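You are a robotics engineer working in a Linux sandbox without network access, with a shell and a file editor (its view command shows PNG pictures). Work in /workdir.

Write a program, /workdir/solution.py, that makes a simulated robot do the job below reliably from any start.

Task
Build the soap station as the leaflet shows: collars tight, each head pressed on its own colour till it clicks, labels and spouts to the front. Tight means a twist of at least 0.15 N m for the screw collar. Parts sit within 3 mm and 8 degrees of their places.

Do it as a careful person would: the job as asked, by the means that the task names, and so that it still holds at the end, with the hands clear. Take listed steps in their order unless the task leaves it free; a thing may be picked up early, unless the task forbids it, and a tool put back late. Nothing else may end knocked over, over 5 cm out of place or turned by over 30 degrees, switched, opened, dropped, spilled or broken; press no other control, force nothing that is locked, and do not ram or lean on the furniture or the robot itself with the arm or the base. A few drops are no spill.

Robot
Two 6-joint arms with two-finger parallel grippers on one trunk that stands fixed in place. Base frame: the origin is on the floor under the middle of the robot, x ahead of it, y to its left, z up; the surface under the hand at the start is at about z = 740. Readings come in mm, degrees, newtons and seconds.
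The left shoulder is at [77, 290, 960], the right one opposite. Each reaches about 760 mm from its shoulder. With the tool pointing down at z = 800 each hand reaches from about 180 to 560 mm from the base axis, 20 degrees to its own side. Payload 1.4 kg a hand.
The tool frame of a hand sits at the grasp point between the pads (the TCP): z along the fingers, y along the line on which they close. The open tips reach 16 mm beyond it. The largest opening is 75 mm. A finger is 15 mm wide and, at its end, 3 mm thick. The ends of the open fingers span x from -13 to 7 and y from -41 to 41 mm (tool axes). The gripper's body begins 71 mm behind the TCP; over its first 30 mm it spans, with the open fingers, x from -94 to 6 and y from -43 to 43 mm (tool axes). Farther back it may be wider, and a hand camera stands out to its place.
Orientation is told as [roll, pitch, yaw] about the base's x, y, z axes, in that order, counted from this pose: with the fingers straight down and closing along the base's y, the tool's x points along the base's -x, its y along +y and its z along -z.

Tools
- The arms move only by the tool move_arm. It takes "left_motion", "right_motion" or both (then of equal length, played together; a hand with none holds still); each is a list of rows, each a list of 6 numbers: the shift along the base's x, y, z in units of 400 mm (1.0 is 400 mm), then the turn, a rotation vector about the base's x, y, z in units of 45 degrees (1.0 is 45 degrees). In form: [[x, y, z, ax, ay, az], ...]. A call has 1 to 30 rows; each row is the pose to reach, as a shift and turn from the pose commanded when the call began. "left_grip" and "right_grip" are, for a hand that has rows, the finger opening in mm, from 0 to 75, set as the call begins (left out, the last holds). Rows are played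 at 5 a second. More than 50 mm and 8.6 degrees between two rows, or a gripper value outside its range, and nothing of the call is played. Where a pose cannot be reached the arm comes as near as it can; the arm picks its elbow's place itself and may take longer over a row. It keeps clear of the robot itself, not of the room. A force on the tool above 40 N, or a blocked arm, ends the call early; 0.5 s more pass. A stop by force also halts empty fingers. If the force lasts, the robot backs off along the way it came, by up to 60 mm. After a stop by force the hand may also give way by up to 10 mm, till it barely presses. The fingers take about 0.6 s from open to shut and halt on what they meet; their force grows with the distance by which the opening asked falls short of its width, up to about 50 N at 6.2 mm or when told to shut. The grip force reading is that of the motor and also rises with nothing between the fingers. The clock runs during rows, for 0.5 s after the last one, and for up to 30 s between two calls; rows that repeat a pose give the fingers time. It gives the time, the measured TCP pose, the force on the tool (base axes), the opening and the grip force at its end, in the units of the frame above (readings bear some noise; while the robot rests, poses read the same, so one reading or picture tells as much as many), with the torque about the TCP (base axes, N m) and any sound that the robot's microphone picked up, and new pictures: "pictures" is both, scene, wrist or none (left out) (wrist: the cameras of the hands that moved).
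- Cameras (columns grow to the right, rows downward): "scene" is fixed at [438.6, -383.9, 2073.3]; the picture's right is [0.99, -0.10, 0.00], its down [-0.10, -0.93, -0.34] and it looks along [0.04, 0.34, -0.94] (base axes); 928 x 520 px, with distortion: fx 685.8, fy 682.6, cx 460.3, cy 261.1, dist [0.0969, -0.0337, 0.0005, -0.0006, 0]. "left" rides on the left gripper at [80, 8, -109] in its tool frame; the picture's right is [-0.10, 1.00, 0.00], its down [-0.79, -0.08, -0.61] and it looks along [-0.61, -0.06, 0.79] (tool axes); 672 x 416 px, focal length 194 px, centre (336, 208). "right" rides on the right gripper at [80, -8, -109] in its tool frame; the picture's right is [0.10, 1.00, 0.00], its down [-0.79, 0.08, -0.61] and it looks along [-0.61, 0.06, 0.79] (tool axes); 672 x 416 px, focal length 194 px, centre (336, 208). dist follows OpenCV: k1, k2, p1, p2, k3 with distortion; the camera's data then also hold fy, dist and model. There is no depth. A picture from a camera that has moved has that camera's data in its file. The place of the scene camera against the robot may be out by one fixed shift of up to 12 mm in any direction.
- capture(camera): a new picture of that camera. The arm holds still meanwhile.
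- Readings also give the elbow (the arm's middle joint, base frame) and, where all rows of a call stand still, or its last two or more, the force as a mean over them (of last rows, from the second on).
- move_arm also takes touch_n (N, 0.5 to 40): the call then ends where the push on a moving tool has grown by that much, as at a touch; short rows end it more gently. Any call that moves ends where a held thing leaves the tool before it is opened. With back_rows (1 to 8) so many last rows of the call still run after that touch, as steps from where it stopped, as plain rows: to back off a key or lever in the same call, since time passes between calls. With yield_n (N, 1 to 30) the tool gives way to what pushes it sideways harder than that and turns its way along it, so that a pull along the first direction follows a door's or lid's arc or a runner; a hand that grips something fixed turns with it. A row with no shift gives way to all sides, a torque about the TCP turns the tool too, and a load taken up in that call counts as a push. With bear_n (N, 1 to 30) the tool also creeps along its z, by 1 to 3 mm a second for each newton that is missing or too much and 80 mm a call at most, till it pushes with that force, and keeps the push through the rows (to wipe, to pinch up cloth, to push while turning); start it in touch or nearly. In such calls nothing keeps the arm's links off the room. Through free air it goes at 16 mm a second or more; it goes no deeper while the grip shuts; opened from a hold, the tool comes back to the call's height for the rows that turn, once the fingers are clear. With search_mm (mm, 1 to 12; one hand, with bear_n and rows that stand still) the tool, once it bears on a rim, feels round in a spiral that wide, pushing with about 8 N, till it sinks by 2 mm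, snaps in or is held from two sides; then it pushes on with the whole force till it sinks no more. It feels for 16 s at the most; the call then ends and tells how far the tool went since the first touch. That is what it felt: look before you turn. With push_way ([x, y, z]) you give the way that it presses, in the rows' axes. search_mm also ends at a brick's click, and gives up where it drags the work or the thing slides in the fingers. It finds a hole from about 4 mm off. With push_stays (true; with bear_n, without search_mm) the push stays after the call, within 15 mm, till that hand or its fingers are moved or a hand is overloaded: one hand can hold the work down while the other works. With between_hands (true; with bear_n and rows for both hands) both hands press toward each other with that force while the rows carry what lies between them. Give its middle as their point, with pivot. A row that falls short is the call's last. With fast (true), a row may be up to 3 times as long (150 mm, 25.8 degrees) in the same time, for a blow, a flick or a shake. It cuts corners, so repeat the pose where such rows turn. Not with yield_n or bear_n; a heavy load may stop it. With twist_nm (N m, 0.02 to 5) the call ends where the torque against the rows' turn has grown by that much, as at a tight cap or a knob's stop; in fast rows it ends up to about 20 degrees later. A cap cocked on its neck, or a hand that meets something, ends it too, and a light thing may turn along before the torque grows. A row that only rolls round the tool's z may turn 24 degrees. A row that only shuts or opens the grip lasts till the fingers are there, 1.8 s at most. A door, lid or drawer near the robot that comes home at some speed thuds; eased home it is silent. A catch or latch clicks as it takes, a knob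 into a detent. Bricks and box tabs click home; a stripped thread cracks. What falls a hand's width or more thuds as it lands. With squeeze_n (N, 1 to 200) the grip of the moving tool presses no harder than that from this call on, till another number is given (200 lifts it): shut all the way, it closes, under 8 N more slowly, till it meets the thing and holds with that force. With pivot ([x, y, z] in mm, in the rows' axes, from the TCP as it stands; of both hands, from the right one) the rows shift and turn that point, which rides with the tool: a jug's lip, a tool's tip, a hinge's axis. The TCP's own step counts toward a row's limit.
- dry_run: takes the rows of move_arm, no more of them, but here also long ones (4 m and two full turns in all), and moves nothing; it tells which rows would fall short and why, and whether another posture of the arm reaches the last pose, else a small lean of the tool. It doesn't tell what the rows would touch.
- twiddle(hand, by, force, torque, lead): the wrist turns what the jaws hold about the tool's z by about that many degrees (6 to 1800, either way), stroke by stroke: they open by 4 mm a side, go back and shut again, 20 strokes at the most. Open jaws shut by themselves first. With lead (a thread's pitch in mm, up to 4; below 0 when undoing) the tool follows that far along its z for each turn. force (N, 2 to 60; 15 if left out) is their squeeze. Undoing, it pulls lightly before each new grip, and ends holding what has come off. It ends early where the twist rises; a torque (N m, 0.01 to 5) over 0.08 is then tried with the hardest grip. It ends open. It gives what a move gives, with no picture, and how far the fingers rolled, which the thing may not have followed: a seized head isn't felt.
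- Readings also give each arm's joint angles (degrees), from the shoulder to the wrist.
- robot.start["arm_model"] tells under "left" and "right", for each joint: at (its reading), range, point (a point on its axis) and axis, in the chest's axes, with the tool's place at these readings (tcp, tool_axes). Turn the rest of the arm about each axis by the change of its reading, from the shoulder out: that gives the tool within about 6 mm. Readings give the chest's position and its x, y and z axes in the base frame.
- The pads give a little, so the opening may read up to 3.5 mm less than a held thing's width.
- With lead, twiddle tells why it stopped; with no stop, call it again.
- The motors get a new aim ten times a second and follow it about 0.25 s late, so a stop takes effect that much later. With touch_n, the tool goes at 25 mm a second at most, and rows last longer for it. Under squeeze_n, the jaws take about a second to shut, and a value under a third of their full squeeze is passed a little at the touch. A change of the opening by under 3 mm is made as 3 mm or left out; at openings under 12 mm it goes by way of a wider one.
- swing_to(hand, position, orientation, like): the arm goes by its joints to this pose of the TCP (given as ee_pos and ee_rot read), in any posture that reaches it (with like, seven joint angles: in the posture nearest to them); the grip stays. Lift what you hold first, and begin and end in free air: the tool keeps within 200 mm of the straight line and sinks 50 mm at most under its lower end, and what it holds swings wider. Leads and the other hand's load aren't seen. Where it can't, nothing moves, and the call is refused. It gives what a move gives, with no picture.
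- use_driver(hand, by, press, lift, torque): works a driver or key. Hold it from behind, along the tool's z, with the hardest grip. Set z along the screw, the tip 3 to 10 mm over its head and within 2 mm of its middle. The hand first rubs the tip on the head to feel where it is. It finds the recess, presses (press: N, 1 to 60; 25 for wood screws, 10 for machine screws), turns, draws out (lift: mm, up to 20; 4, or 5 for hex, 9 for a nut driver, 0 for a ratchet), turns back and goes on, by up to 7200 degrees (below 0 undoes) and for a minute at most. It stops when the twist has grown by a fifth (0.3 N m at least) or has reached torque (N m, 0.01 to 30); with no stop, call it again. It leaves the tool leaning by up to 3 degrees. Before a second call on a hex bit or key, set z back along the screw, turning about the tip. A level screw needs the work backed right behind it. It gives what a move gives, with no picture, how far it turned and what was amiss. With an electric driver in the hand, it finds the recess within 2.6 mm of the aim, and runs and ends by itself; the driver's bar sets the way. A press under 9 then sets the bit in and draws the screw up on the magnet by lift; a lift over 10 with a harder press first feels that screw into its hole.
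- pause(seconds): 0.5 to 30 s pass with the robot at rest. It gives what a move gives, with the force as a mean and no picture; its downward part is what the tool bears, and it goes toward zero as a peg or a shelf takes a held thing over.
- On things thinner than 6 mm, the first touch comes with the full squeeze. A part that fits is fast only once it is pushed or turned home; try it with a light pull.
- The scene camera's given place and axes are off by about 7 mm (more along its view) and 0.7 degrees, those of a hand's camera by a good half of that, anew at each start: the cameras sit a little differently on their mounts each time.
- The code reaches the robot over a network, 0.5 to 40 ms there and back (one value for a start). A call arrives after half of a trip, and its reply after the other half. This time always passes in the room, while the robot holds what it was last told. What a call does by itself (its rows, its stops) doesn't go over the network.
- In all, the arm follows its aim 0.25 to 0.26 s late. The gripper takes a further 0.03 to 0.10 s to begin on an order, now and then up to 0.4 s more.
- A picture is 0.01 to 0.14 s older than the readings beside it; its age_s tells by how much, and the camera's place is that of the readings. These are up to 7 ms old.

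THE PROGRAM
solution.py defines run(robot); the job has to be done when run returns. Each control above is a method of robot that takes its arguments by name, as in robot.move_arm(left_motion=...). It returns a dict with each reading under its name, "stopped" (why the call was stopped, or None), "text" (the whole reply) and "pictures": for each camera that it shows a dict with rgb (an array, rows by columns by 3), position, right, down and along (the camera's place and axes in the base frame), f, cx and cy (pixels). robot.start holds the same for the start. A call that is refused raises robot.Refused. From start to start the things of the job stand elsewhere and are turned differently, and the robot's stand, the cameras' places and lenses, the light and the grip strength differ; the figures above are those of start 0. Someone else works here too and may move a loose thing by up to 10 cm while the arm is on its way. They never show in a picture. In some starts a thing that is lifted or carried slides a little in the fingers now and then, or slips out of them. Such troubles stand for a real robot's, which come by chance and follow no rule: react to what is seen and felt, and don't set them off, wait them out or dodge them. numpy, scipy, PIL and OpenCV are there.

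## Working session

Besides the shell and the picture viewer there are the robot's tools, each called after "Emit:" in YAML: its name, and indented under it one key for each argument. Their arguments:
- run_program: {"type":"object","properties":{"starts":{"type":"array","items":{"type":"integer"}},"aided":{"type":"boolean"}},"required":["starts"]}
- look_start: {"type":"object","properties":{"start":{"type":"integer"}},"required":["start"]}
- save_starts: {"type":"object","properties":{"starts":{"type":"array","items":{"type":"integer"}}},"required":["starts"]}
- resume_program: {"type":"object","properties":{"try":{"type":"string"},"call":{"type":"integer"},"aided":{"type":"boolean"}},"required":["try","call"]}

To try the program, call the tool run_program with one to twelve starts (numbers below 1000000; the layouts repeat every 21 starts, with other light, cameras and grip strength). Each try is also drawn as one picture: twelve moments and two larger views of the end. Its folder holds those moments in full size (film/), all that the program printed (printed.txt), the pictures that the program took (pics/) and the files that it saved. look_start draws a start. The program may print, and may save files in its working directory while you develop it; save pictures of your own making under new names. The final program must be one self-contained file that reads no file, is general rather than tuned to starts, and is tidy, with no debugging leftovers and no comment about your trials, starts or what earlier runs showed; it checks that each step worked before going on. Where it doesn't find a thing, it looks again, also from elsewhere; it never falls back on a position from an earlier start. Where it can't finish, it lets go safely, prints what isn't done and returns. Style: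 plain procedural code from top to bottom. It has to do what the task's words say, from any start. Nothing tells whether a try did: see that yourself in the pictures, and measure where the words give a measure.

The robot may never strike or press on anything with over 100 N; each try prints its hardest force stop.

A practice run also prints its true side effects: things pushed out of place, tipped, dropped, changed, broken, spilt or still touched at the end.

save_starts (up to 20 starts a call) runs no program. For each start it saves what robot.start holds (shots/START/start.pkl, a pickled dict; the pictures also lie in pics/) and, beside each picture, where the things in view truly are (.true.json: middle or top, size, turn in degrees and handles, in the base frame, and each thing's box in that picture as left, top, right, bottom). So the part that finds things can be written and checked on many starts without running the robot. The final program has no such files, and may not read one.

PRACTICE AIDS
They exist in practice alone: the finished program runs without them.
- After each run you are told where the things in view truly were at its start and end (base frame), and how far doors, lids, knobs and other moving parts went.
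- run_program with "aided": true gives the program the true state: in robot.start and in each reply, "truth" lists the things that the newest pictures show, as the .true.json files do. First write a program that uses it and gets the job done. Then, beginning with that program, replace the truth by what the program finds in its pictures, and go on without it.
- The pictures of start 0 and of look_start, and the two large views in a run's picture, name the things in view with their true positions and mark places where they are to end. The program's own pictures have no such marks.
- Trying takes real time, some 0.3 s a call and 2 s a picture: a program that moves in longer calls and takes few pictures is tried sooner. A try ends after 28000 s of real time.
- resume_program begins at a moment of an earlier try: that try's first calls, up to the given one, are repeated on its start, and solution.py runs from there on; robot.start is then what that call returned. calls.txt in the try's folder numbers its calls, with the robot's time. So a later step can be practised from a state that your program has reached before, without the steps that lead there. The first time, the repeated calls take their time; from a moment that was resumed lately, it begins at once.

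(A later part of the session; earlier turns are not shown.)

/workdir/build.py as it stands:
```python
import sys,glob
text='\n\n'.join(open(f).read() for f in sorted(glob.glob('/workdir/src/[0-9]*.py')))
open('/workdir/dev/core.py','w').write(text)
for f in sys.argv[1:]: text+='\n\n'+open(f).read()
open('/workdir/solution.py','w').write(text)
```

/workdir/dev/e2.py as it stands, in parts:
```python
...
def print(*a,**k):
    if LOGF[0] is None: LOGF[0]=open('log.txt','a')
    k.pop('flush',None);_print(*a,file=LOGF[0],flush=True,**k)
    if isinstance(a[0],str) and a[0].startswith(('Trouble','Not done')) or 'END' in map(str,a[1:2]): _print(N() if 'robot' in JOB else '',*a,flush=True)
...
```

```bash
cd /workdir && ls tmp/resume.json 2>/dev/null; python build.py && cp -r src tmp/src_v9 && python -c "
import ast;s=open('solution.py').read();ast.parse(s);print(len(s.splitlines()), max(map(len,s.splitlines())))" && python -m pyflakes solution.py 2>&1 | head; cat src/30_fit.py src/40_find.py | head -520
```

```text
2192 132
python3.13: No module named pyflakes
# ---------------------------------------------------------------- laying shapes on pictures

# Brightness, red less green, and yellow less blue, all relative to the table top.
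PAINTS = dict(table=(1, 0, 0), steel=(0.85, 0.04, -0.2), post=(0.9, 0.03, -0.13), black=(0.15, 0, -0.03),
              purple=(0.38, 0.28, -0.18), orange=(0.58, 0.43, 0.56), teal=(0.45, -0.43, -0.33), wood=(0.6, 0.2, 0.3),
              white=(0.95, 0, -0.15), label=(1, 0, -0.1), paper=(1, 0, -0.12), hand=(0.15, 0, 0), hole=(0.1, 0, 0),
              chrome=(0.8, 0, -0.1), mirror=(0.7, 0, -0.1), bore=(0.15, 0, 0))
CHANGEABLE = ('post', 'white', 'chrome', 'mirror', 'bore')   # may look lighter or darker than their surroundings
TONE_WEIGHTS = np.array([1, 2, 2.0])


def project(view, points):
    """Pixels for points in the camera's axes."""
    return points[..., :2] / np.maximum(points[..., 2:], 1e-3) * view['f'] + view['centre']


def rays(view, pixels):
    return np.c_[(pixels - view['centre']) / view['f'], np.ones(len(pixels))]


def sample(image, pixels):
    pixels = pixels.astype(np.float32)
    return cv2.remap(image, pixels[..., 0], pixels[..., 1], cv2.INTER_LINEAR, borderMode=cv2.BORDER_REPLICATE)


def tones_of(rgb):
    """The picture in the tones of PAINTS. The table is the bright, yellowish bulk of its upper half."""
    some = rgb[2:len(rgb) // 2, 2::4].reshape(-1, 3).astype(np.float32)
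    some = some[some.sum(1) >= np.median(some.sum(1))]
    yellow = (some[:, 0] + some[:, 1]) / 2 / (some[:, 2] + 1)
    low, high = np.percentile(yellow, (40, 85))
    c = rgb / np.maximum(np.median(some[(yellow >= low) & (yellow <= high)], axis=0), 1)
    return np.dstack([c.mean(2), c[..., 0] - c[..., 1], (c[..., 0] + c[..., 1]) / 2 - c[..., 2]]).astype(np.float32)


def make_view(hand, picture):
    """A picture with the readings and the holding that go with it."""
    return dict(hand=hand, tones=tones_of(picture['rgb']), f=picture['f'],
                centre=np.array([picture['cx'], picture['cy']]) - 0.5, joints=read_joints(hand),
                opening=JOB['reply'][hand + '_opening'], held=ARMS[hand]['held'], grasp=ARMS[hand]['grasp'])


def camera(view):
    arm = ARMS[view['hand']]
    return true_pose(view['hand'], view['joints'], arm['errors']) @ arm['mount']


def hand_pieces(view):
    """The solids of the hand, each with its pose in the camera's axes."""
    T = inverse(ARMS[view['hand']]['mount'])
    return [(T, piece) for piece in PALM] + [(T @ shift(y=side * view['opening'] / 2), piece)
                                             for side in (-1, 1) for piece in FINGER_MASKS[side]]


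def surroundings(view, without=()):
    """The solids of the hand and of the known things, each with its pose in the camera's axes."""
    pieces, from_room = hand_pieces(view), inverse(camera(view))
    for name, thing in THINGS.items():
        if name in without:
            continue
        if name == view['held']:
            T = inverse(view['grasp'] @ ARMS[view['hand']]['mount'])
        elif thing['hand'] is None and thing['pose'] is not None:
            T = from_room @ thing['pose']
        else:
            continue
        pieces += [(T, piece) for piece in thing['shape']]
    return pieces


def cast(directions, pieces):
    """For each ray: the depth and the number of the first piece that it meets, or -1."""
    depth, hit = np.full(len(directions), np.inf), np.full(len(directions), -1)
    units = directions / np.linalg.norm(directions, axis=1, keepdims=True)
    for number, (T, piece) in enumerate(pieces):
        middle = moved(T, piece['middle'])
        near = np.flatnonzero(middle @ middle - (units @ middle) ** 2 < piece['radius'] ** 2)
        if len(near):
            normals = piece['planes'][:, :3] @ T[:3, :3].T
            slope = directions[near] @ normals.T + 1e-12
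            at = (normals @ T[:3, 3] - piece['planes'][:, 3]) / slope
            enter, leave = np.where(slope < 0, at, 0).max(1), np.where(slope > 0, at, np.inf).min(1)
            first = (enter < leave) & (enter > 0) & (enter < depth[near])
            for x, radius in piece['holes']:
                ends = [moved(inverse(T), directions[near] * np.minimum(t, 1e4)[:, None]) for t in (enter, leave)]
                first &= np.maximum(*(np.hypot(end[:, 0] - x, end[:, 1]) for end in ends)) > radius
            depth[near[first]], hit[near[first]] = enter[first], number
    return depth, hit


def across(view, points, tangents):
    """Pixels of points on edges, the edges' normals in the picture, and pixels per mm along them."""
    pixels = project(view, points)
    along = (project(view, points + 0.1 * tangents) - pixels) * 10
    scale = np.linalg.norm(along, axis=1) + 1e-9
    return pixels, np.c_[along[:, 1], -along[:, 0]] / scale[:, None], scale


def in_picture(view, points, border=4):
    pixels = project(view, points)
    height, width = view['tones'].shape[:2]
    return (points[..., 2] > 15) & (np.abs(pixels - (width / 2, height / 2)) < (width / 2 - border, height / 2 - border)).all(-1)


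def outline(view, own, others):
    """Points on the visible outlines of the own pieces, with the paints on both sides."""
    found = []
    for number, (T, piece) in enumerate(own):
        sight = inverse(T)[:3, 3] - piece['points']
        rim = ((sight * piece['first']).sum(1) > 0) != ((sight * piece['second']).sum(1) > 0)
        found.append(np.c_[moved(T, piece['points'][rim]), piece['tangents'][rim] @ T[:3, :3].T,
                           (piece['first'] + piece['second'])[rim] @ T[:3, :3].T, piece['lengths'][rim],
                           np.full(rim.sum(), number)])
    found = np.vstack(found)
    found = found[in_picture(view, found[:, :3])]
    points, outward, numbers = found[:, :3], found[:, 6:9], found[:, 10].astype(int)
    pixels, normals, scale = across(view, points, found[:, 3:6])
    normals *= np.sign(((project(view, points + 0.1 * outward) - pixels) * normals).sum(1))[:, None]
    pieces = own + others
    depth, hit = cast(rays(view, np.vstack([pixels + k * normals for k in (0, -0.7, 0.7, 2)])), pieces)
    paints = np.array([piece['paint'] for _, piece in pieces] + ['table'])
    _, inner, outer, beyond = paints[hit.reshape(4, -1)]
    clear = ((depth[:len(points)] > points[:, 2] - 0.5) & (inner == paints[numbers]) & (outer != inner)
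             & (beyond == outer) & (outer != 'hand'))
    edges = dict(points=points, pixels=pixels, normals=normals, inner=inner, outer=outer,
                 weights=np.minimum(found[:, 9] * scale / 3, 1))
    return {key: value[clear] for key, value in edges.items()}


def steps(edges, change):
    """How well changes of tone, several for each edge point, match the paints there; 1 is a fair match."""
    due = np.array([np.subtract(PAINTS[b], PAINTS[a]) for a, b in zip(edges['inner'], edges['outer'])]) * TONE_WEIGHTS
    size = np.linalg.norm(due, axis=1, keepdims=True) + 1e-6
    signed = np.einsum('nsc,nc->ns', change, due / size * TONE_WEIGHTS) / (0.22 * size + 0.03)
    either = np.isin(edges['inner'], CHANGEABLE) & ~np.isin(edges['outer'], ('black', 'hole'))
    return np.where(either[:, None], np.linalg.norm(change * (1, 1.5, 1.5), axis=2) / 0.11, signed)


def crossings(view, edges, reach):
    """Where along each edge point's normal the picture has a matching edge, and how clearly."""
    offsets = np.arange(-reach - 1.5, reach + 1.6, 0.5)
    normals = edges['normals']
    line = edges['pixels'][:, None] + offsets[None, :, None] * normals[:, None]
    beside = np.c_[-normals[:, 1], normals[:, 0]][:, None]
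    tones = sum(sample(view['tones'], line + k * beside) for k in (-1, 0, 1)) / 3
    match = steps(edges, tones[:, 4:] - tones[:, :-4])
    before, here, after = match[:, :-2], match[:, 1:-1], match[:, 2:]
    peak = (here > before) & (here >= after) & (here > 0)
    at = offsets[3:-3] + np.where(peak, 0.25 * (after - before) / np.where(peak, 2 * here - before - after, 1), 0)
    return at, np.where(peak, 1 - 1 / (1 + np.abs(here) ** 3), 0)


def best_slide(view, edges, reach):
    """The shift of the whole outline, in pixels, at which it matches the picture best."""
    smooth = cv2.GaussianBlur(view['tones'], (0, 0), 1.0)
    slides = np.mgrid[-reach:reach + 0.1:1.5, -reach:reach + 0.1:1.5].reshape(2, -1).T
    outer, inner = (sample(smooth, (edges['pixels'] + k * edges['normals'])[:, None] + slides) for k in (1.5, -1.5))
    return slides[(edges['weights'] @ np.clip(steps(edges, outer - inner), -0.5, 2)).argmax()]


def fit(view, guess, trace, prior, reach=6, slide=0):
    """Adjust a pose in the camera's axes until the outline that trace gives for it lies on the picture's edges.

    Gives the pose, the information on it, the doubt that is left, the share of the outline that was
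    found, and its length. A seventh unknown takes up how much blur and sharpening widen the outline.
    """
    T, stiffness, change = guess, np.linalg.inv(block_diag(prior, 0.25 ** 2)), np.zeros(7)
    stages = [(reach, (reach / 1.5, reach / 2, reach / 3, reach / 4)), (4, (2, 1.5, 1.2, 1)), (2, (1, 0.8, 0.7, 0.6))]
    for span, widths in ([(slide, ())] if slide else []) + stages:
        edges = trace(T)
        weights, normals = edges['weights'], edges['normals']
        if weights.sum() < 5:
            return dict(pose=guess, information=np.zeros((6, 6)), doubt=prior, share=0.0, length=0.0)
        local = moved(inverse(T), edges['points'])
        slopes = np.stack([((project(view, moved(T @ twist(d), local)) - edges['pixels']) * normals).sum(1) * 100
                           for d in np.eye(6) * 0.01] + [np.ones(len(local))], 1)
        pull, change[:6] = stiffness[:, :6] @ untwist(inverse(guess) @ T), 0
        if widths:
            at, clearness = crossings(view, edges, span)
        else:
            weighted = slopes.T * weights / 4
            change = np.linalg.solve(weighted @ slopes + stiffness, weighted @ normals @ best_slide(view, edges, span) - pull)
        for width in np.repeat(widths, 2):
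            votes = clearness * np.exp(-0.5 * ((at - (slopes @ change)[:, None]) / width) ** 2)
            total = votes.sum(1)
            weighted = slopes.T * (weights * total / (total + 0.1)) / (2 * width ** 2)
            change = np.linalg.solve(weighted @ slopes + stiffness, weighted @ ((votes * at).sum(1) / (total + 1e-9)) - pull)
        T = T @ twist(change[:6])
    doubt = np.linalg.inv(weighted @ slopes + stiffness)[:6, :6]
    return dict(pose=T, information=np.linalg.inv(doubt) - stiffness[:6, :6], doubt=doubt, length=float(weights.sum()),
                share=float(weights @ np.minimum(total, 1) / weights.sum()))


def fit_things(view, members, guess, doubt, slide=0, sway=(0.15, 0.4)):
    """Fit a rigid group of (thing, pose in the group) in the room; sway is the doubt about the camera's pose."""
    eye = camera(view)
    guess = inverse(eye) @ guess
    others = surroundings(view, [thing['name'] for thing, _ in members])

    def trace(T):
        return outline(view, [(T @ place, piece) for thing, place in members for piece in thing['shape']], others)

    prior = doubt + spread(np.repeat(sway, 3), inverse(guess))
    result = fit(view, guess, trace, prior, slide=slide)
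    if members[0][0]['kind'] == 'head' and 0 < result['share'] < 0.65:   # a spout is too narrow to draw the fit to itself
        turned = [fit(view, result['pose'] @ turn('z', yaw), trace, prior) for yaw in range(-36, 37, 8)]
        best = max(turned, key=lambda other: other['share'] * other['length'])
        result = best if best['share'] > result['share'] + 0.1 else result
    return dict(result, in_camera=result['pose'], pose=eye @ result['pose'])


def fit_thing(view, thing, doubt, guess=None, **options):
    return fit_things(view, [(thing, np.eye(4))], thing['pose'] if guess is None else guess, doubt, **options)


# ---------------------------------------------------------------- calibration

def finger_edges(view, T):
    """Points on the outlines of the fingers, for a pose of the tool in the camera's axes."""
    s, points, tangents = SIDE[view['hand']], [], []
    for side, chain in FINGER_OUTLINES.items():
        chain = (np.array(chain) + (0, side * view['opening'] / 2, 0)) * (1, s, 1)
        for a, b in zip(chain, chain[1:]):
            length = np.linalg.norm(b - a)
            count = max(1, int(length / 3))
            points += [a + (b - a) * (i + 0.5) / count for i in range(count)]
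            tangents += [(b - a) / length * s] * count
    points = moved(T, points)
    pixels, normals, _ = across(view, points, np.array(tangents) @ T[:3, :3].T)
    return dict(points=points, pixels=pixels, normals=normals, weights=np.ones(len(points)),
                inner=np.full(len(points), 'hand'), outer=np.full(len(points), 'table'))


def calibrate_mount(hand, views):
    """Find how the camera sits on the hand. The fingers stand out in the mean of several pictures."""
    view = dict(views[-1], tones=np.mean([v['tones'] for v in views], axis=0))
    mount = ARMS[hand]['mount']
    result = fit(view, inverse(mount), lambda T: finger_edges(view, T), spread((0.4, 0.4, 0.4, 3, 3, 5), mount), 20)
    if result['share'] < 0.5:
        raise Trouble(f'the {hand} camera does not show its fingers')
    ARMS[hand]['mount'] = inverse(result['pose'])


ERROR_SIZES = np.array([1, 1, 1, 3, 3, 3, 0.7, 0.7, 0.7, 25, 25, 8, 0.2, 0.2, 0.2, 2, 2, 3])
MID_RANGE = np.array([0, 35, 75, 65, 90, 0.0])   # in this posture the fingertips are within a few mm of their reading


def calibrate_arms(sightings):
    """Find the arms' errors and the holder's pose from (view, fit of the holder) pairs."""
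    start = THINGS['holder']['pose']
    scatter = spread((0.1, 0.1, 0.1, 0.4, 0.4, 0.4))
    roots = [np.linalg.cholesky(np.linalg.inv(np.linalg.inv(result['information'] + np.eye(6) * 1e-3) + scatter)).T
             for _, result in sightings]

    def unpack(x):
        return dict(left=x[:18], right=x[18:36]), start @ twist((0, 0, x[36], x[37], x[38], 0))

    def misfit(x):
        errors, holder = unpack(x)
        terms = [x[:36] / np.tile(ERROR_SIZES, 2), x[36:] / 100]
        terms += [(true_pose(hand, MID_RANGE, errors[hand]) - shoulder(hand) @ forward(hand, MID_RANGE))[:3, 3] / 3
                  for hand in SIDE]
        for (view, result), root in zip(sightings, roots):
            eye = true_pose(view['hand'], view['joints'], errors[view['hand']]) @ ARMS[view['hand']]['mount']
            terms.append(root @ untwist(inverse(eye @ result['in_camera']) @ holder))
        return np.concatenate(terms)

    first = np.r_[ARMS['left']['errors'], ARMS['right']['errors'], 0, 0, 0]
    errors, THINGS['holder']['pose'] = unpack(least_squares(misfit, first, loss='soft_l1', f_scale=2, ftol=1e-4).x)
    for hand in SIDE:
        set_errors(hand, errors[hand])
# ---------------------------------------------------------------- finding things

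# For each paint: the least and the most of brightness, of redness and of yellowness.
TINTS = dict(table=((0.62, -0.08, -0.05), (2, 0.08, 0.17)), black=((0, -0.15, -0.25), (0.33, 0.15, 0.2)),
             purple=((0, 0.17, -1), (2, 2, 0.12)), orange=((0, 0.35, 0.52), (2, 2, 3)), teal=((0, -2, -2), (2, -0.18, -0.04)),
             wood=((0.28, 0.12, 0.2), (2, 0.35, 0.5)), label=((0.5, -0.13, -0.2), (2, 0.13, 0.12)),
             paper=((0.5, -0.1, -0.3), (2, 0.1, -0.045)), white=((0.6, -0.1, -0.3), (2, 0.1, -0.045)),
             bore=((0, -0.15, -0.25), (0.42, 0.22, 0.4)))
CELL = 4.0
PLAN = np.stack(np.meshgrid(np.arange(120, 920, CELL), np.arange(-700, 701, CELL), indexing='ij'), -1)
SYMMETRY = dict(holder=180, bottle=90, bar=180, block=180, collar=1)

# How each kind may rest above the table, the usual way first. The bar lies on its rest, the table or the bottles.
RESTS = dict(bar=[shift(z=12), shift(), shift(z=FLOOR + NECK_TOP - 5)],
             bottle=[shift(), shift(-45, 0, 24) @ turn('y', 90)],
             insert=[shift(z=12) @ turn('y', 84.5)],
             collar=[shift(), shift(z=18) @ turn('y', 180), shift(-9, 0, 16.5) @ turn('y', 90)],
             head=[shift(), shift(z=17.7) @ turn('y', 180)]
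             + [shift(-9 * s, 0, 13.3) @ turn('y', 90 * s) @ turn('z', 15 * s) for s in (1, -1)])


def painted(view, paint):
    """Which pixels may show this paint. Chrome is whatever does not look like the table."""
    if paint in ('chrome', 'mirror'):
        return 1 - painted(view, 'table')
    tones = view['tones']
    return cv2.inRange(np.dstack([tones[..., 0], tones[..., 1:] / (tones[..., :1] + 0.1)]), *TINTS[paint]) / np.float32(255)


def uncovered(view):
    """Which pixels show neither the hand nor a known thing."""
    mask = np.ones(view['tones'].shape[:2], np.uint8)
    for T, piece in surroundings(view):
        corners = moved(T, piece['corners'])
        if corners[:, 2].max() > 15:
            corners[:, 2] = np.maximum(corners[:, 2], 5)
            cv2.fillConvexPoly(mask, cv2.convexHull(project(view, corners).round().astype(np.int32)), 0)
    return cv2.erode(mask, np.ones((5, 5))).astype(np.float32)


def evidence(views, plan, slices):
    """For each (paint, height), a map over the plan with the share of the views that show the paint there."""
    sums = np.zeros((len(slices), *plan.shape[:2], 2), np.float32)
    for view in views:
        free, from_room = uncovered(view), inverse(camera(view))
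        layers = {paint: np.dstack([painted(view, paint) * free, free]) for paint in {paint for paint, _ in slices}}
        level = (plan @ from_room[:3, :2].T + from_room[:3, 3]).astype(np.float32)
        for total, (paint, z) in zip(sums, slices):
            points = level + np.float32((TABLE + z) * from_room[:3, 2])
            pixels = points[..., :2] / np.maximum(points[..., 2:], 1) * np.float32(view['f']) + np.float32(view['centre'])
            weight = np.minimum(1, (1.3 * view['f']) ** 2 / np.einsum('ijk,ijk->ij', points, points)) * (points[..., 2] > 15)
            total += cv2.remap(layers[paint], pixels, None, cv2.INTER_LINEAR) * weight[..., None]
    return sums[..., 0] / (sums[..., 1] + 0.15)


def stencils(thing, rest):
    """Level cuts through a resting thing, as (paint, height): weights that add up to 1 on it and -1 round it."""
    half = int(np.linalg.norm(moved(rest, corners_of(thing['shape']))[:, :2], axis=1).max() / CELL) + 6
    x, y = np.mgrid[-half:half + 1, -half:half + 1] * CELL
    cuts = {}
    for member, seat in (item for item in group(thing) if item[0] is thing or item[0]['kind'] == 'bottle'):
        paint = member['colour'] or ('black' if member['kind'] == 'holder' else member['shape'][0]['paint'])
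        pieces = [piece for piece in member['shape'] if piece['paint'] == paint]
        heights = moved(rest @ seat, corners_of(pieces))[:, 2]
        for z in heights.min() + np.ptp(heights) * np.array((0.15, 0.5, 0.83)):
            points = moved(inverse(rest @ seat), np.dstack([x, y, np.full(x.shape, z)]))
            inside = np.any([(points @ p['planes'][:, :3].T + p['planes'][:, 3]).max(-1) < 1 for p in pieces], axis=0)
            away = ndimage.distance_transform_edt(~inside) * CELL
            cuts[paint, z] = inside, (away > 5) & (away < 17)
    if thing['kind'] == 'collar' and slant(rest) < 45:
        bore, ring = np.hypot(x, y) < 5, np.abs(np.hypot(x, y) - 12) < 3
        cuts = {(paint, z): cuts[paint, z], ('bore', 18): (bore, ring), ('label', 18): (ring, bore)}
    if thing['kind'] == 'collar' and slant(rest) > 135:
        cuts = {(paint, z): cuts[paint, z], ('bore', 18): (np.abs(np.hypot(x, y) - 10) < 2.5, cuts[paint, z][1])}
    if thing['kind'] == 'leaflet':
        front, ends = (np.abs(x) < 210) & (np.abs(y + 20) < 16), (np.abs(np.abs(x) - 225) < 10) & (np.abs(y) < 16)
        cuts = {(paint, 2): (inside, front | ends), ('table', 2): (front | ends, inside)}
    return {key: np.float32(on / on.sum() - off / off.sum()) for key, (on, off) in cuts.items() if on.any()}


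def candidates(thing, views, rest, count, centre=(450, 0), reach=900):
    """The best few (score, pose) for a thing that rests in this way within reach of a point; 1 is the top score."""
    cuts = stencils(thing, rest)
    near = np.abs(PLAN - centre) < reach + thing['size']
    plan = PLAN[near[:, 0, 0]][:, near[0, :, 1]]
    maps = evidence(views, plan, list(cuts))
    allowed = (np.linalg.norm(plan - centre, axis=2) < reach) & (np.hypot(plan[..., 0] - 60, np.abs(plan[..., 1]) - 300) < 850)
    period = SYMMETRY.get(thing['kind'], 360) if abs(rest[2, 2]) > 0.7 and len(cuts) <= 3 else 360
    found = []
    for yaw in range(0, period, 4 if thing['size'] > 130 else 10):
        score = 1
        for chart, cut in zip(maps, cuts.values()):
            turned = cv2.warpAffine(cut, cv2.getRotationMatrix2D((len(cut) // 2,) * 2, yaw, 1), cut.shape)
            score = score * np.maximum(cv2.filter2D(chart, -1, turned), 0.02) ** (1 / len(cuts))
        peaks = np.argwhere((score == cv2.dilate(score, np.ones((5, 5)))) & allowed & (score > 0.05))
        found += [(float(score[i, j]), plan[i, j], yaw) for i, j in peaks]
    best, gap = [], min(30, 0.6 * thing['size'])
    for score, place, yaw in sorted(found, key=lambda item: -item[0]):
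        if len(best) < count and all(math.dist(place, p) > gap or abs(wrapped(yaw - a, period)) > 25 for _, p, a in best):
            best.append((score, place, yaw))
    return [(score, shift(*place, TABLE) @ turn('z', yaw) @ rest) for score, place, yaw in best]


def clearest(views, thing, pose, count):
    """The views that show most of a thing's outline at this pose."""
    def length(view):
        T = inverse(camera(view)) @ pose
        if not in_picture(view, T[:3, 3], -40):
            return 0
        return outline(view, [(T, piece) for piece in thing['shape']], hand_pieces(view))['weights'].sum()
    return [view for seen, view in sorted(zip(map(length, views), views), key=lambda item: -item[0])[:count] if seen > 8]


def refined(views, thing, pose, doubt):
    """Fit a thing that rests on the table to several views. Gives its pose and the share of its outline found."""
    found, length = 0.0, 1e-6
    for number, view in enumerate(views + views[:1]):
        result = fit_things(view, group(thing), pose, doubt, slide=0 if number else 9, sway=(0.2, 1))
        pose, doubt = result['pose'], result['doubt'] + on_table(pose, 0.5, 0.5)
        found, length = found + result['share'] * result['length'], length + result['length']
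    return pose, found / length


def on_table(pose, place, yaw):
    """The doubt about a thing that can only shift and turn on the table."""
    return spread((0.05, 0.05, yaw, place, place, 0.3), inverse(pose) @ shift(*pose[:3, 3]))


def turned_like(pose, other):
    """A pose, or the same turned round, whichever is more like another."""
    return pose @ turn('z', 180 * round((heading(other) - heading(pose)) / 180))


def matches(thing, views, rest, **region):
    """(merit, pose) for the places where the views show a thing that rests in this way.

    A long thing that has fallen over may lean on something, and its place along itself is unsure.
    """
    kind, fallen, perched = thing['kind'], slant(rest) > 45 and thing['size'] > 60, rest[2, 3] > BAR_SEAT
    guesses = candidates(thing, views, rest, 8 if kind in ('collar', 'insert') else 3, **region)
    if kind in ('holder', 'block') and thing['last'] is not None:   # it may have been shifted, but not turned round
        guesses = [(score, turned_like(guess, thing['last'])) for score, guess in guesses + [(0.1, thing['last'])]]
    if fallen:
        guesses = [(score, raised(guess, up) @ shift(z=along)) for score, guess in guesses
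                   if clearance(moved(guess, [thing['skin'].mean(0)]), ['holder', 'rest']) > 15
                   for along, up in itertools.product((0, -12, 12, -24, 24), (0, 9))]
    for score, guess in guesses:
        doubt = on_table(guess, 6, 12) + spread((8, 4, 0, 0, 0, 8)) * perched + spread((0, 6, 3, 5, 0, 0)) * fallen
        pose, share = refined(clearest(views, thing, guess, 3), thing, guess, doubt)
        if share > 0.28 if kind == 'holder' else share > 0.35 and score > 0.2:
            yield score * share, pose if perched or fallen else upright(pose @ inverse(rest), TABLE) @ rest


def find(thing, views, ways=1, **region):
    """Search the views for a thing on the table, in its first few ways of resting. Tells whether it was found."""
    set_pose(thing, None)
    found = [match for rest in RESTS.get(thing['kind'], [shift()])[:ways] for match in matches(thing, views, rest, **region)]
    if found:
        set_pose(thing, max(found, key=lambda match: match[0])[1])
        if thing['kind'] == 'bottle':
            thing['votes'] = 0
        if thing['kind'] == 'bar' and abs(thing['pose'][2, 3] - TABLE - 12) < 1:
            add_thing('rest', 'rest', upright(thing['pose'], TABLE))
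    return bool(found)


def looks_bare(view, thing):
    """Whether a view shows mostly table where a thing should be."""
    T = inverse(camera(view)) @ thing['pose']
    points = moved(T, thing['skin'])
    pixels = project(view, points[in_picture(view, points)])
    hit = cast(rays(view, pixels), [(T, piece) for piece in thing['shape']] + surroundings(view, [thing['name']]))[1]
    own = (hit >= 0) & (hit < len(thing['shape']))
    return own.any() and sample(painted(view, 'table'), pixels[None, own]).mean() > 0.4


def is_gone(view, thing):
    """Whether a view shows that a thing is no longer where it was. The holder's steel mirrors the table."""
    result = fit_things(view, group(thing), thing['pose'], on_table(thing['pose'], 4, 4), slide=9, sway=(0.3, 1.5))
    return result['length'] > 40 and result['share'] < 0.25 and (thing['kind'] == 'holder' or looks_bare(view, thing))


def ends_amiss(view, pose):
    """Over how many mm the bar begins or ends elsewhere than at this pose; a shift along itself hardly shows at its edges."""
    places = np.array([(x, y, 11) for x in range(-174, 175, 4) for y in (-16, 16)])
    points = moved(inverse(camera(view)) @ pose, places)
    pixels = project(view, points)
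    free = in_picture(view, points) & (cast(rays(view, pixels), surroundings(view, ['bar', 'rest']))[1] < 0)
    table, black = (sample(painted(view, paint), pixels[None])[0] for paint in ('table', 'black'))
    return 2 * np.where(np.abs(places[:, 0]) < 135, table, black)[free].sum()


def tally(view, thing, T, paints):
    """How many pixels would show these paints on a thing's front, for a pose in the camera's axes, and how many do."""
    corners = corners_of(piece for piece in thing['shape'] if piece['paint'] in paints)
    sight = inverse(T)[:3, 3] - corners.mean(0)
    pixels = project(view, moved(T, corners)[in_picture(view, moved(T, corners), -60)])
    counts = np.zeros(2)
    if len(pixels) and -sight[1] > 0.3 * np.linalg.norm(sight):
        low, high = np.clip([pixels.min(0), pixels.max(0) + 1], 0, view['tones'].shape[1::-1]).astype(int)
        step = max(1, round(math.sqrt(np.prod(high - low) / 900)))
        rows, columns = np.mgrid[low[1]:high[1]:step, low[0]:high[0]:step].reshape(2, -1)
        own = [(T, piece) for piece in thing['shape']]
        hit = cast(rays(view, np.c_[columns, rows]), own + surroundings(view, [thing['name']]))[1]
        for number, piece in enumerate(thing['shape']):
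            if piece['paint'] in paints:
                shown = painted(view, piece['paint'])[rows, columns][hit == number]
                counts += step ** 2 * np.array([len(shown), shown.sum()])
    return counts


def front_votes(thing, view):
    """For each turn that leaves a bottle's or the holder's outline as it is: how much a view speaks for it."""
    paints, par = (COLOURS, 0.15) if thing['kind'] == 'holder' else (['label'], 0.2)
    result = fit_thing(view, thing, on_table(thing['pose'], 1, 1), slide=15, sway=(0.5, 3))
    due, seen = np.transpose([tally(view, thing, result['in_camera'] @ turn('z', yaw), paints)
                              for yaw in range(0, 360, SYMMETRY[thing['kind']])])
    return (seen / par - due) / (due + 150) * (result['share'] > 0.3)


def find_front(thing, views):
    """Turn a bottle's or the holder's pose so that its label or name plates are most likely in front."""
    votes = thing['votes'] + sum(front_votes(thing, view) for view in views)
    set_pose(thing, thing['pose'] @ turn('z', votes.argmax() * SYMMETRY[thing['kind']]))
    thing['votes'] = np.roll(votes, -votes.argmax())


def front_in_doubt(thing):
    return thing['kind'] in ('holder', 'bottle') and thing['votes'][0] < thing['votes'][1:].max() + 0.5
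```

Emit:
run_program:
  starts: [251,252,253,254,255,256]
  aided: false

```text
start 251: the program ran to its end; ended at 1671 s after 1054 calls; force stops 0; side effects: none; picture: runs/055_start251/film.png
truly, at the start (base frame, mm): soap station holder middle [459.0, -61.0, 799.0], turned -97.0 degrees; locking bar middle [612.0, -24.0, 757.0], turned -96.0 degrees; soap bottle middle [266.0, 251.0, 799.0], turned 117.0 degrees; pump insert middle [615.0, -288.0, 808.0], turned -97.0 degrees; lotion bottle middle [626.0, 182.0, 799.0], turned -8.0 degrees; pump insert middle [608.0, -347.0, 808.0], turned -97.0 degrees; gel bottle middle [383.0, 380.0, 799.0], turned 176.0 degrees; pump insert middle [601.0, -407.0, 808.0], turned -97.0 degrees; screw collar middle [334.0, -250.0, 749.0], turned 105.0 degrees; pump head middle [462.0, 148.0, 749.0], turned -175.0 degrees; screw collar middle [517.0, -280.0, 749.0], turned 142.0 degrees; pump head middle [382.0, 131.0, 749.0], turned -110.0 degrees; screw collar middle [297.0, -358.0, 749.0], turned 175.0 degrees; pump head middle [560.0, 321.0, 749.0], turned -17.0 degrees; pump holder middle [608.0, -347.0, 790.0], turned -97.0 degrees; bar rest middle [612.0, -24.0, 746.0], turned -96.0 degrees
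truly, at the end (base frame, mm): soap station holder middle [459.0, -61.0, 799.0], turned -97.0 degrees; locking bar middle [460.0, -61.0, 848.0], turned -97.0 degrees; soap bottle middle [469.0, 13.0, 811.0], turned -97.0 degrees; pump insert middle [458.0, -61.0, 838.0], turned -97.0 degrees; lotion bottle middle [458.0, -62.0, 811.0], turned -97.0 degrees; pump insert middle [469.0, 14.0, 838.0], turned -106.0 degrees; gel bottle middle [449.0, -136.0, 811.0], turned -97.0 degrees; pump insert middle [449.0, -137.0, 838.0], turned -96.0 degrees; screw collar middle [458.0, -62.0, 867.0], turned 86.0 degrees; pump head middle [456.0, 15.0, 901.0], turned -98.0 degrees; screw collar middle [469.0, 13.0, 867.0], turned 136.0 degrees; pump head middle [445.0, -60.0, 901.0], turned -97.0 degrees; screw collar middle [449.0, -136.0, 867.0], turned 167.0 degrees; pump head middle [436.0, -134.0, 901.0], turned -98.0 degrees; pump holder middle [608.0, -347.0, 790.0], turned -97.0 degrees
Trouble: the holder is no longer where it was
Trouble: the collar 2 is no longer where it was

start 252: the program ran to its end; ended at 1386 s after 891 calls; force stops 0; side effects: none; picture: runs/055_start252/film.png
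truly, at the start (base frame, mm): soap station holder middle [449.0, -71.0, 799.0], turned -24.0 degrees; locking bar middle [515.0, 106.0, 757.0], turned -63.0 degrees; soap bottle middle [257.0, 40.0, 799.0], turned 91.0 degrees; pump insert middle [710.0, 16.0, 808.0], turned -53.0 degrees; lotion bottle middle [513.0, 379.0, 799.0], turned 16.0 degrees; pump insert middle [746.0, -32.0, 808.0], turned -53.0 degrees; gel bottle middle [370.0, 293.0, 799.0], turned -35.0 degrees; pump insert middle [782.0, -80.0, 808.0], turned -53.0 degrees; screw collar middle [618.0, -55.0, 749.0], turned -68.0 degrees; pump head middle [327.0, 171.0, 749.0], turned -34.0 degrees; screw collar middle [588.0, -227.0, 749.0], turned -47.0 degrees; pump head middle [197.0, 196.0, 749.0], turned -69.0 degrees; screw collar middle [676.0, -220.0, 749.0], turned 29.0 degrees; pump head middle [181.0, 409.0, 749.0], turned 135.0 degrees; bar rest middle [515.0, 106.0, 746.0], turned -63.0 degrees
truly, at the end (base frame, mm): soap station holder middle [449.0, -71.0, 799.0], turned -24.0 degrees; locking bar middle [448.0, -70.0, 848.0], turned -24.0 degrees; soap bottle middle [381.0, -40.0, 811.0], turned -24.0 degrees; pump insert middle [381.0, -39.0, 838.0], turned -51.0 degrees; lotion bottle middle [449.0, -70.0, 811.0], turned -25.0 degrees; pump insert middle [449.0, -70.0, 838.0], turned -56.0 degrees; gel bottle middle [518.0, -101.0, 811.0], turned -24.0 degrees; pump insert middle [518.0, -101.0, 838.0], turned -2.0 degrees; screw collar middle [381.0, -40.0, 867.0], turned -73.0 degrees; pump head middle [376.0, -52.0, 901.0], turned -24.0 degrees; screw collar middle [518.0, -101.0, 867.0], turned -47.0 degrees; pump head middle [443.0, -82.0, 901.0], turned -24.0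 degrees; screw collar middle [449.0, -70.0, 867.0], turned 8.0 degrees; pump head middle [512.0, -113.0, 901.0], turned -25.0 degrees

start 253: the program ran to its end; ended at 432 s after 279 calls; force stops 3, the hardest at 54 N; side effects: station bar is still touched; picture: runs/055_start253/film.png
truly, at the start (base frame, mm): soap station holder middle [428.0, 101.0, 799.0], turned -93.0 degrees; locking bar middle [552.0, 123.0, 757.0], turned -89.0 degrees; soap bottle middle [317.0, 323.0, 799.0], turned 109.0 degrees; pump insert middle [575.0, -117.0, 808.0], turned -73.0 degrees; lotion bottle middle [609.0, 595.0, 799.0], turned -46.0 degrees; pump insert middle [593.0, -174.0, 808.0], turned -73.0 degrees; gel bottle middle [613.0, 300.0, 799.0], turned 91.0 degrees; pump insert middle [611.0, -232.0, 808.0], turned -73.0 degrees; screw collar middle [484.0, -104.0, 749.0], turned 117.0 degrees; pump head middle [431.0, 276.0, 749.0], turned -106.0 degrees; screw collar middle [402.0, -84.0, 749.0], turned -102.0 degrees; pump head middle [515.0, 342.0, 749.0], turned 110.0 degrees; screw collar middle [467.0, -248.0, 749.0], turned -60.0 degrees; pump head middle [450.0, 553.0, 749.0], turned 40.0 degrees; bar rest middle [552.0, 123.0, 746.0], turned -89.0 degrees
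truly, at the end (base frame, mm): soap station holder middle [467.0, 150.0, 803.0], turned -97.0 degrees; locking bar middle [486.0, 149.0, 867.0], turned -91.0 degrees; soap bottle middle [480.0, 224.0, 815.0], turned -97.0 degrees; pump insert middle [575.0, -117.0, 808.0], turned -73.0 degrees; lotion bottle middle [473.0, 150.0, 816.0], turned -97.0 degrees; pump insert middle [593.0, -174.0, 808.0], turned -73.0 degrees; gel bottle middle [460.0, 75.0, 815.0], turned -97.0 degrees; pump insert middle [611.0, -232.0, 808.0], turned -73.0 degrees; screw collar middle [484.0, -104.0, 749.0], turned 117.0 degrees; pump head middle [441.0, 303.0, 749.0], turned -73.0 degrees; screw collar middle [402.0, -84.0, 749.0], turned -102.0 degrees; pump head middle [515.0, 342.0, 749.0], turned 110.0 degrees; screw collar middle [467.0, -248.0, 749.0], turned -60.0 degrees; pump head middle [450.0, 553.0, 749.0], turned 40.0 degrees; bar rest middle [552.0, 123.0, 746.0], turned -89.0 degrees; pump holder middle [593.0, -174.0, 790.0], turned -73.0 degrees
Trouble: the holder is no longer where it was
Trouble: the left hand does not get to its place
Trouble: the left hand does not get to its place
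Trouble: the left hand does not get to its place
Trouble: the left hand does not get to its place
Trouble: the left hand does not get to its place
Trouble: the left hand does not get to its place
Trouble: the left hand does not get to its place
Not done: the bar for the middle pocket could not be fitted, and the steps after it are left
Not done: the left hand does not get to its place
Not done: the left hand does not get to its place

start 254: the program ran to its end; ended at 1609 s after 997 calls; force stops 0; side effects: none; picture: runs/055_start254/film.png
truly, at the start (base frame, mm): soap station holder middle [461.0, 8.0, 799.0], turned 93.0 degrees; locking bar middle [596.0, 44.0, 757.0], turned -101.0 degrees; soap bottle middle [611.0, 235.0, 799.0], turned 56.0 degrees; pump insert middle [625.0, -264.0, 808.0], turned -116.0 degrees; lotion bottle middle [693.0, 243.0, 799.0], turned 170.0 degrees; pump insert middle [599.0, -318.0, 808.0], turned -116.0 degrees; gel bottle middle [453.0, 460.0, 799.0], turned 162.0 degrees; pump insert middle [573.0, -372.0, 808.0], turned -116.0 degrees; screw collar middle [486.0, -169.0, 749.0], turned -99.0 degrees; pump head middle [385.0, 201.0, 749.0], turned -134.0 degrees; screw collar middle [385.0, -306.0, 749.0], turned -86.0 degrees; pump head middle [378.0, 276.0, 749.0], turned -93.0 degrees; screw collar middle [414.0, -370.0, 749.0], turned -118.0 degrees; pump head middle [481.0, 273.0, 749.0], turned -100.0 degrees; pump holder middle [599.0, -318.0, 790.0], turned -116.0 degrees
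truly, at the end (base frame, mm): soap station holder middle [462.0, 8.0, 799.0], turned 93.0 degrees; locking bar middle [461.0, 8.0, 848.0], turned -87.0 degrees; soap bottle middle [466.0, -67.0, 811.0], turned 93.0 degrees; pump insert middle [458.0, 83.0, 838.0], turned -115.0 degrees; lotion bottle middle [461.0, 8.0, 811.0], turned 93.0 degrees; pump insert middle [466.0, -67.0, 838.0], turned -117.0 degrees; gel bottle middle [458.0, 82.0, 811.0], turned 93.0 degrees; pump insert middle [462.0, 8.0, 838.0], turned -120.0 degrees; screw collar middle [458.0, 82.0, 867.0], turned -123.0 degrees; pump head middle [479.0, -67.0, 901.0], turned 94.0 degrees; screw collar middle [466.0, -67.0, 867.0], turned -85.0 degrees; pump head middle [474.0, 8.0, 901.0], turned 92.0 degrees; screw collar middle [461.0, 8.0, 867.0], turned -123.0 degrees; pump head middle [471.0, 83.0, 901.0], turned 93.0 degrees; pump holder middle [599.0, -318.0, 790.0], turned -116.0 degrees
Trouble: the holder is no longer where it was

start 255: the program ran to its end; ended at 1583 s after 1034 calls; force stops 0; side effects: none; picture: runs/055_start255/film.png
truly, at the start (base frame, mm): soap station holder middle [439.0, -32.0, 799.0], turned 72.0 degrees; locking bar middle [570.0, -50.0, 757.0], turned -90.0 degrees; soap bottle middle [595.0, 186.0, 799.0], turned -100.0 degrees; pump insert middle [640.0, -260.0, 808.0], turned -102.0 degrees; lotion bottle middle [651.0, 54.0, 799.0], turned 68.0 degrees; pump insert middle [628.0, -319.0, 808.0], turned -102.0 degrees; gel bottle middle [239.0, 215.0, 799.0], turned -109.0 degrees; pump insert middle [616.0, -377.0, 808.0], turned -102.0 degrees; screw collar middle [372.0, -231.0, 749.0], turned 165.0 degrees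; pump head middle [467.0, 152.0, 749.0], turned -103.0 degrees; screw collar middle [467.0, -300.0, 749.0], turned -83.0 degrees; pump head middle [512.0, 222.0, 749.0], turned -105.0 degrees; screw collar middle [361.0, -325.0, 749.0], turned -77.0 degrees; pump head middle [382.0, 312.0, 749.0], turned 141.0 degrees; pump holder middle [628.0, -319.0, 790.0], turned -102.0 degrees; bar rest middle [570.0, -50.0, 746.0], turned -90.0 degrees
truly, at the end (base frame, mm): soap station holder middle [439.0, -32.0, 799.0], turned 72.0 degrees; locking bar middle [439.0, -32.0, 848.0], turned -108.0 degrees; soap bottle middle [416.0, -104.0, 811.0], turned 72.0 degrees; pump insert middle [416.0, -104.0, 838.0], turned -90.0 degrees; lotion bottle middle [439.0, -31.0, 811.0], turned 72.0 degrees; pump insert middle [439.0, -30.0, 838.0], turned -82.0 degrees; gel bottle middle [462.0, 40.0, 811.0], turned 73.0 degrees; pump insert middle [463.0, 39.0, 838.0], turned -91.0 degrees; screw collar middle [439.0, -31.0, 867.0], turned 152.0 degrees; pump head middle [429.0, -108.0, 901.0], turned 72.0 degrees; screw collar middle [416.0, -104.0, 867.0], turned -97.0 degrees; pump head middle [451.0, -35.0, 901.0], turned 72.0 degrees; screw collar middle [462.0, 40.0, 867.0], turned -93.0 degrees; pump head middle [475.0, 36.0, 901.0], turned 72.0 degrees; pump holder middle [628.0, -319.0, 790.0], turned -102.0 degrees

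start 256: the program ran to its end; ended at 1604 s after 1006 calls; force stops 0; side effects: none; picture: runs/055_start256/film.png
truly, at the start (base frame, mm): soap station holder middle [395.0, 94.0, 799.0], turned -92.0 degrees; locking bar middle [547.0, 98.0, 757.0], turned -81.0 degrees; soap bottle middle [538.0, 466.0, 799.0], turned 133.0 degrees; pump insert middle [524.0, -126.0, 808.0], turned -57.0 degrees; lotion bottle middle [527.0, 282.0, 799.0], turned -61.0 degrees; pump insert middle [557.0, -177.0, 808.0], turned -57.0 degrees; gel bottle middle [474.0, 374.0, 799.0], turned -7.0 degrees; pump insert middle [589.0, -227.0, 808.0], turned -57.0 degrees; screw collar middle [295.0, -79.0, 749.0], turned 115.0 degrees; pump head middle [390.0, 293.0, 749.0], turned -96.0 degrees; screw collar middle [441.0, -153.0, 749.0], turned -5.0 degrees; pump head middle [293.0, 258.0, 749.0], turned -52.0 degrees; screw collar middle [264.0, -256.0, 749.0], turned 72.0 degrees; pump head middle [395.0, 569.0, 749.0], turned -65.0 degrees; pump holder middle [557.0, -177.0, 790.0], turned -57.0 degrees; bar rest middle [547.0, 98.0, 746.0], turned -81.0 degrees
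truly, at the end (base frame, mm): soap station holder middle [395.0, 94.0, 799.0], turned -92.0 degrees; locking bar middle [395.0, 94.0, 848.0], turned -92.0 degrees; soap bottle middle [398.0, 168.0, 811.0], turned -92.0 degrees; lotion bottle middle [395.0, 94.0, 811.0], turned -92.0 degrees; pump insert middle [395.0, 94.0, 838.0], turned -61.0 degrees; gel bottle middle [393.0, 19.0, 811.0], turned -92.0 degrees; pump insert middle [398.0, 168.0, 838.0], turned -50.0 degrees; screw collar middle [398.0, 168.0, 867.0], turned 101.0 degrees; pump head middle [385.0, 169.0, 901.0], turned -93.0 degrees; screw collar middle [395.0, 94.0, 867.0], turned -18.0 degrees; pump head middle [382.0, 95.0, 901.0], turned -92.0 degrees; screw collar middle [393.0, 19.0, 867.0], turned 60.0 degrees; pump head middle [379.0, 20.0, 901.0], turned -92.0 degrees; pump holder middle [557.0, -177.0, 790.0], turned -57.0 degrees
Trouble: the holder is no longer where it was
Trouble: the collar 1 is no longer where it was
```

```bash
cd /workdir; ls runs/055_start253 runs/055_start253/pics | head -100; cut -c1-220 runs/055_start253/calls.txt | tail -75
```

```text
runs/055_start253:
calls.txt
film
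film.png
pics
printed.txt
solution.py

runs/055_start253/pics:
000_left.json
000_left.png
000_right.json
000_right.png
000_scene.json
000_scene.png
003_left.json
003_left.png
007_left.json
007_left.png
011_left.json
011_left.png
014_left.json
014_left.png
018_left.json
018_left.png
021_left.json
021_left.png
025_left.json
025_left.png
029_left.json
029_left.png
032_left.json
032_left.png
036_right.json
036_right.png
039_right.json
039_right.png
043_right.json
043_right.png
047_right.json
047_right.png
050_right.json
050_right.png
054_right.json
054_right.png
058_right.json
058_right.png
061_right.json
061_right.png
065_right.json
065_right.png
069_right.json
069_right.png
073_right.json
073_right.png
081_left.json
081_left.png
086_left.json
086_left.png
094_left.json
094_left.png
099_left.json
099_left.png
104_left.json
104_left.png
122_left.json
122_left.png
127_left.json
127_left.png
132_left.json
132_left.png
139_left.json
139_left.png
144_left.json
144_left.png
149_left.json
149_left.png
166_left.json
166_left.png
171_left.json
171_left.png
174_left.json
174_left.png
182_left.json
182_left.png
186_left.json
186_left.png
190_left.json
190_left.png
206_left.json
206_left.png
214_left.json
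214_left.png
218_left.json
218_left.png
224_left.json
224_left.png
241_left.json
241_left.png
245_left.json
205 337.1 s move_arm
206 338.4 s move_arm
207 339.4 s pause
208 339.4 s capture
209 341.3 s move_arm
210 343.4 s move_arm
211 344.4 s pause
212 344.4 s capture
213 345.5 s pause
214 345.5 s capture
215 349.7 s move_arm
216 350.7 s pause
217 350.7 s capture
218 351.9 s pause
219 351.9 s capture
220 353.0 s pause
221 353.0 s capture
222 361.3 s move_arm
223 364.8 s move_arm
224 365.8 s pause
225 365.8 s capture
226 367.6 s move_arm
227 368.9 s move_arm
228 370.2 s move_arm
229 371.5 s move_arm
230 372.8 s move_arm
231 373.8 s pause
232 373.8 s capture
233 376.0 s move_arm
234 377.7 s move_arm
235 378.7 s pause
236 378.7 s capture
237 380.8 s move_arm
238 381.8 s pause
239 381.8 s capture
240 383.7 s move_arm
241 385.4 s move_arm
242 386.4 s pause
243 386.4 s capture
244 388.2 s move_arm
245 389.3 s move_arm
246 390.3 s pause
247 390.3 s capture
248 391.5 s move_arm
249 392.8 s move_arm
250 394.1 s move_arm
251 395.4 s move_arm
252 396.7 s move_arm
253 398.0 s move_arm
254 399.3 s move_arm
255 400.6 s move_arm
256 401.9 s move_arm
257 403.2 s move_arm
258 404.5 s move_arm
259 405.8 s move_arm
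260 407.1 s move_arm
261 408.4 s move_arm
262 414.1 s move_arm
263 415.4 s move_arm
264 416.4 s pause
265 416.4 s capture
266 419.0 s move_arm
267 420.7 s move_arm
268 421.7 s pause
269 421.7 s capture
270 424.0 s move_arm
271 425.6 s move_arm
272 426.8 s move_arm
273 427.5 s move_arm
274 428.2 s move_arm
275 428.9 s move_arm
276 429.6 s move_arm
277 430.4 s move_arm
278 431.2 s move_arm
279 431.9 s move_arm
```

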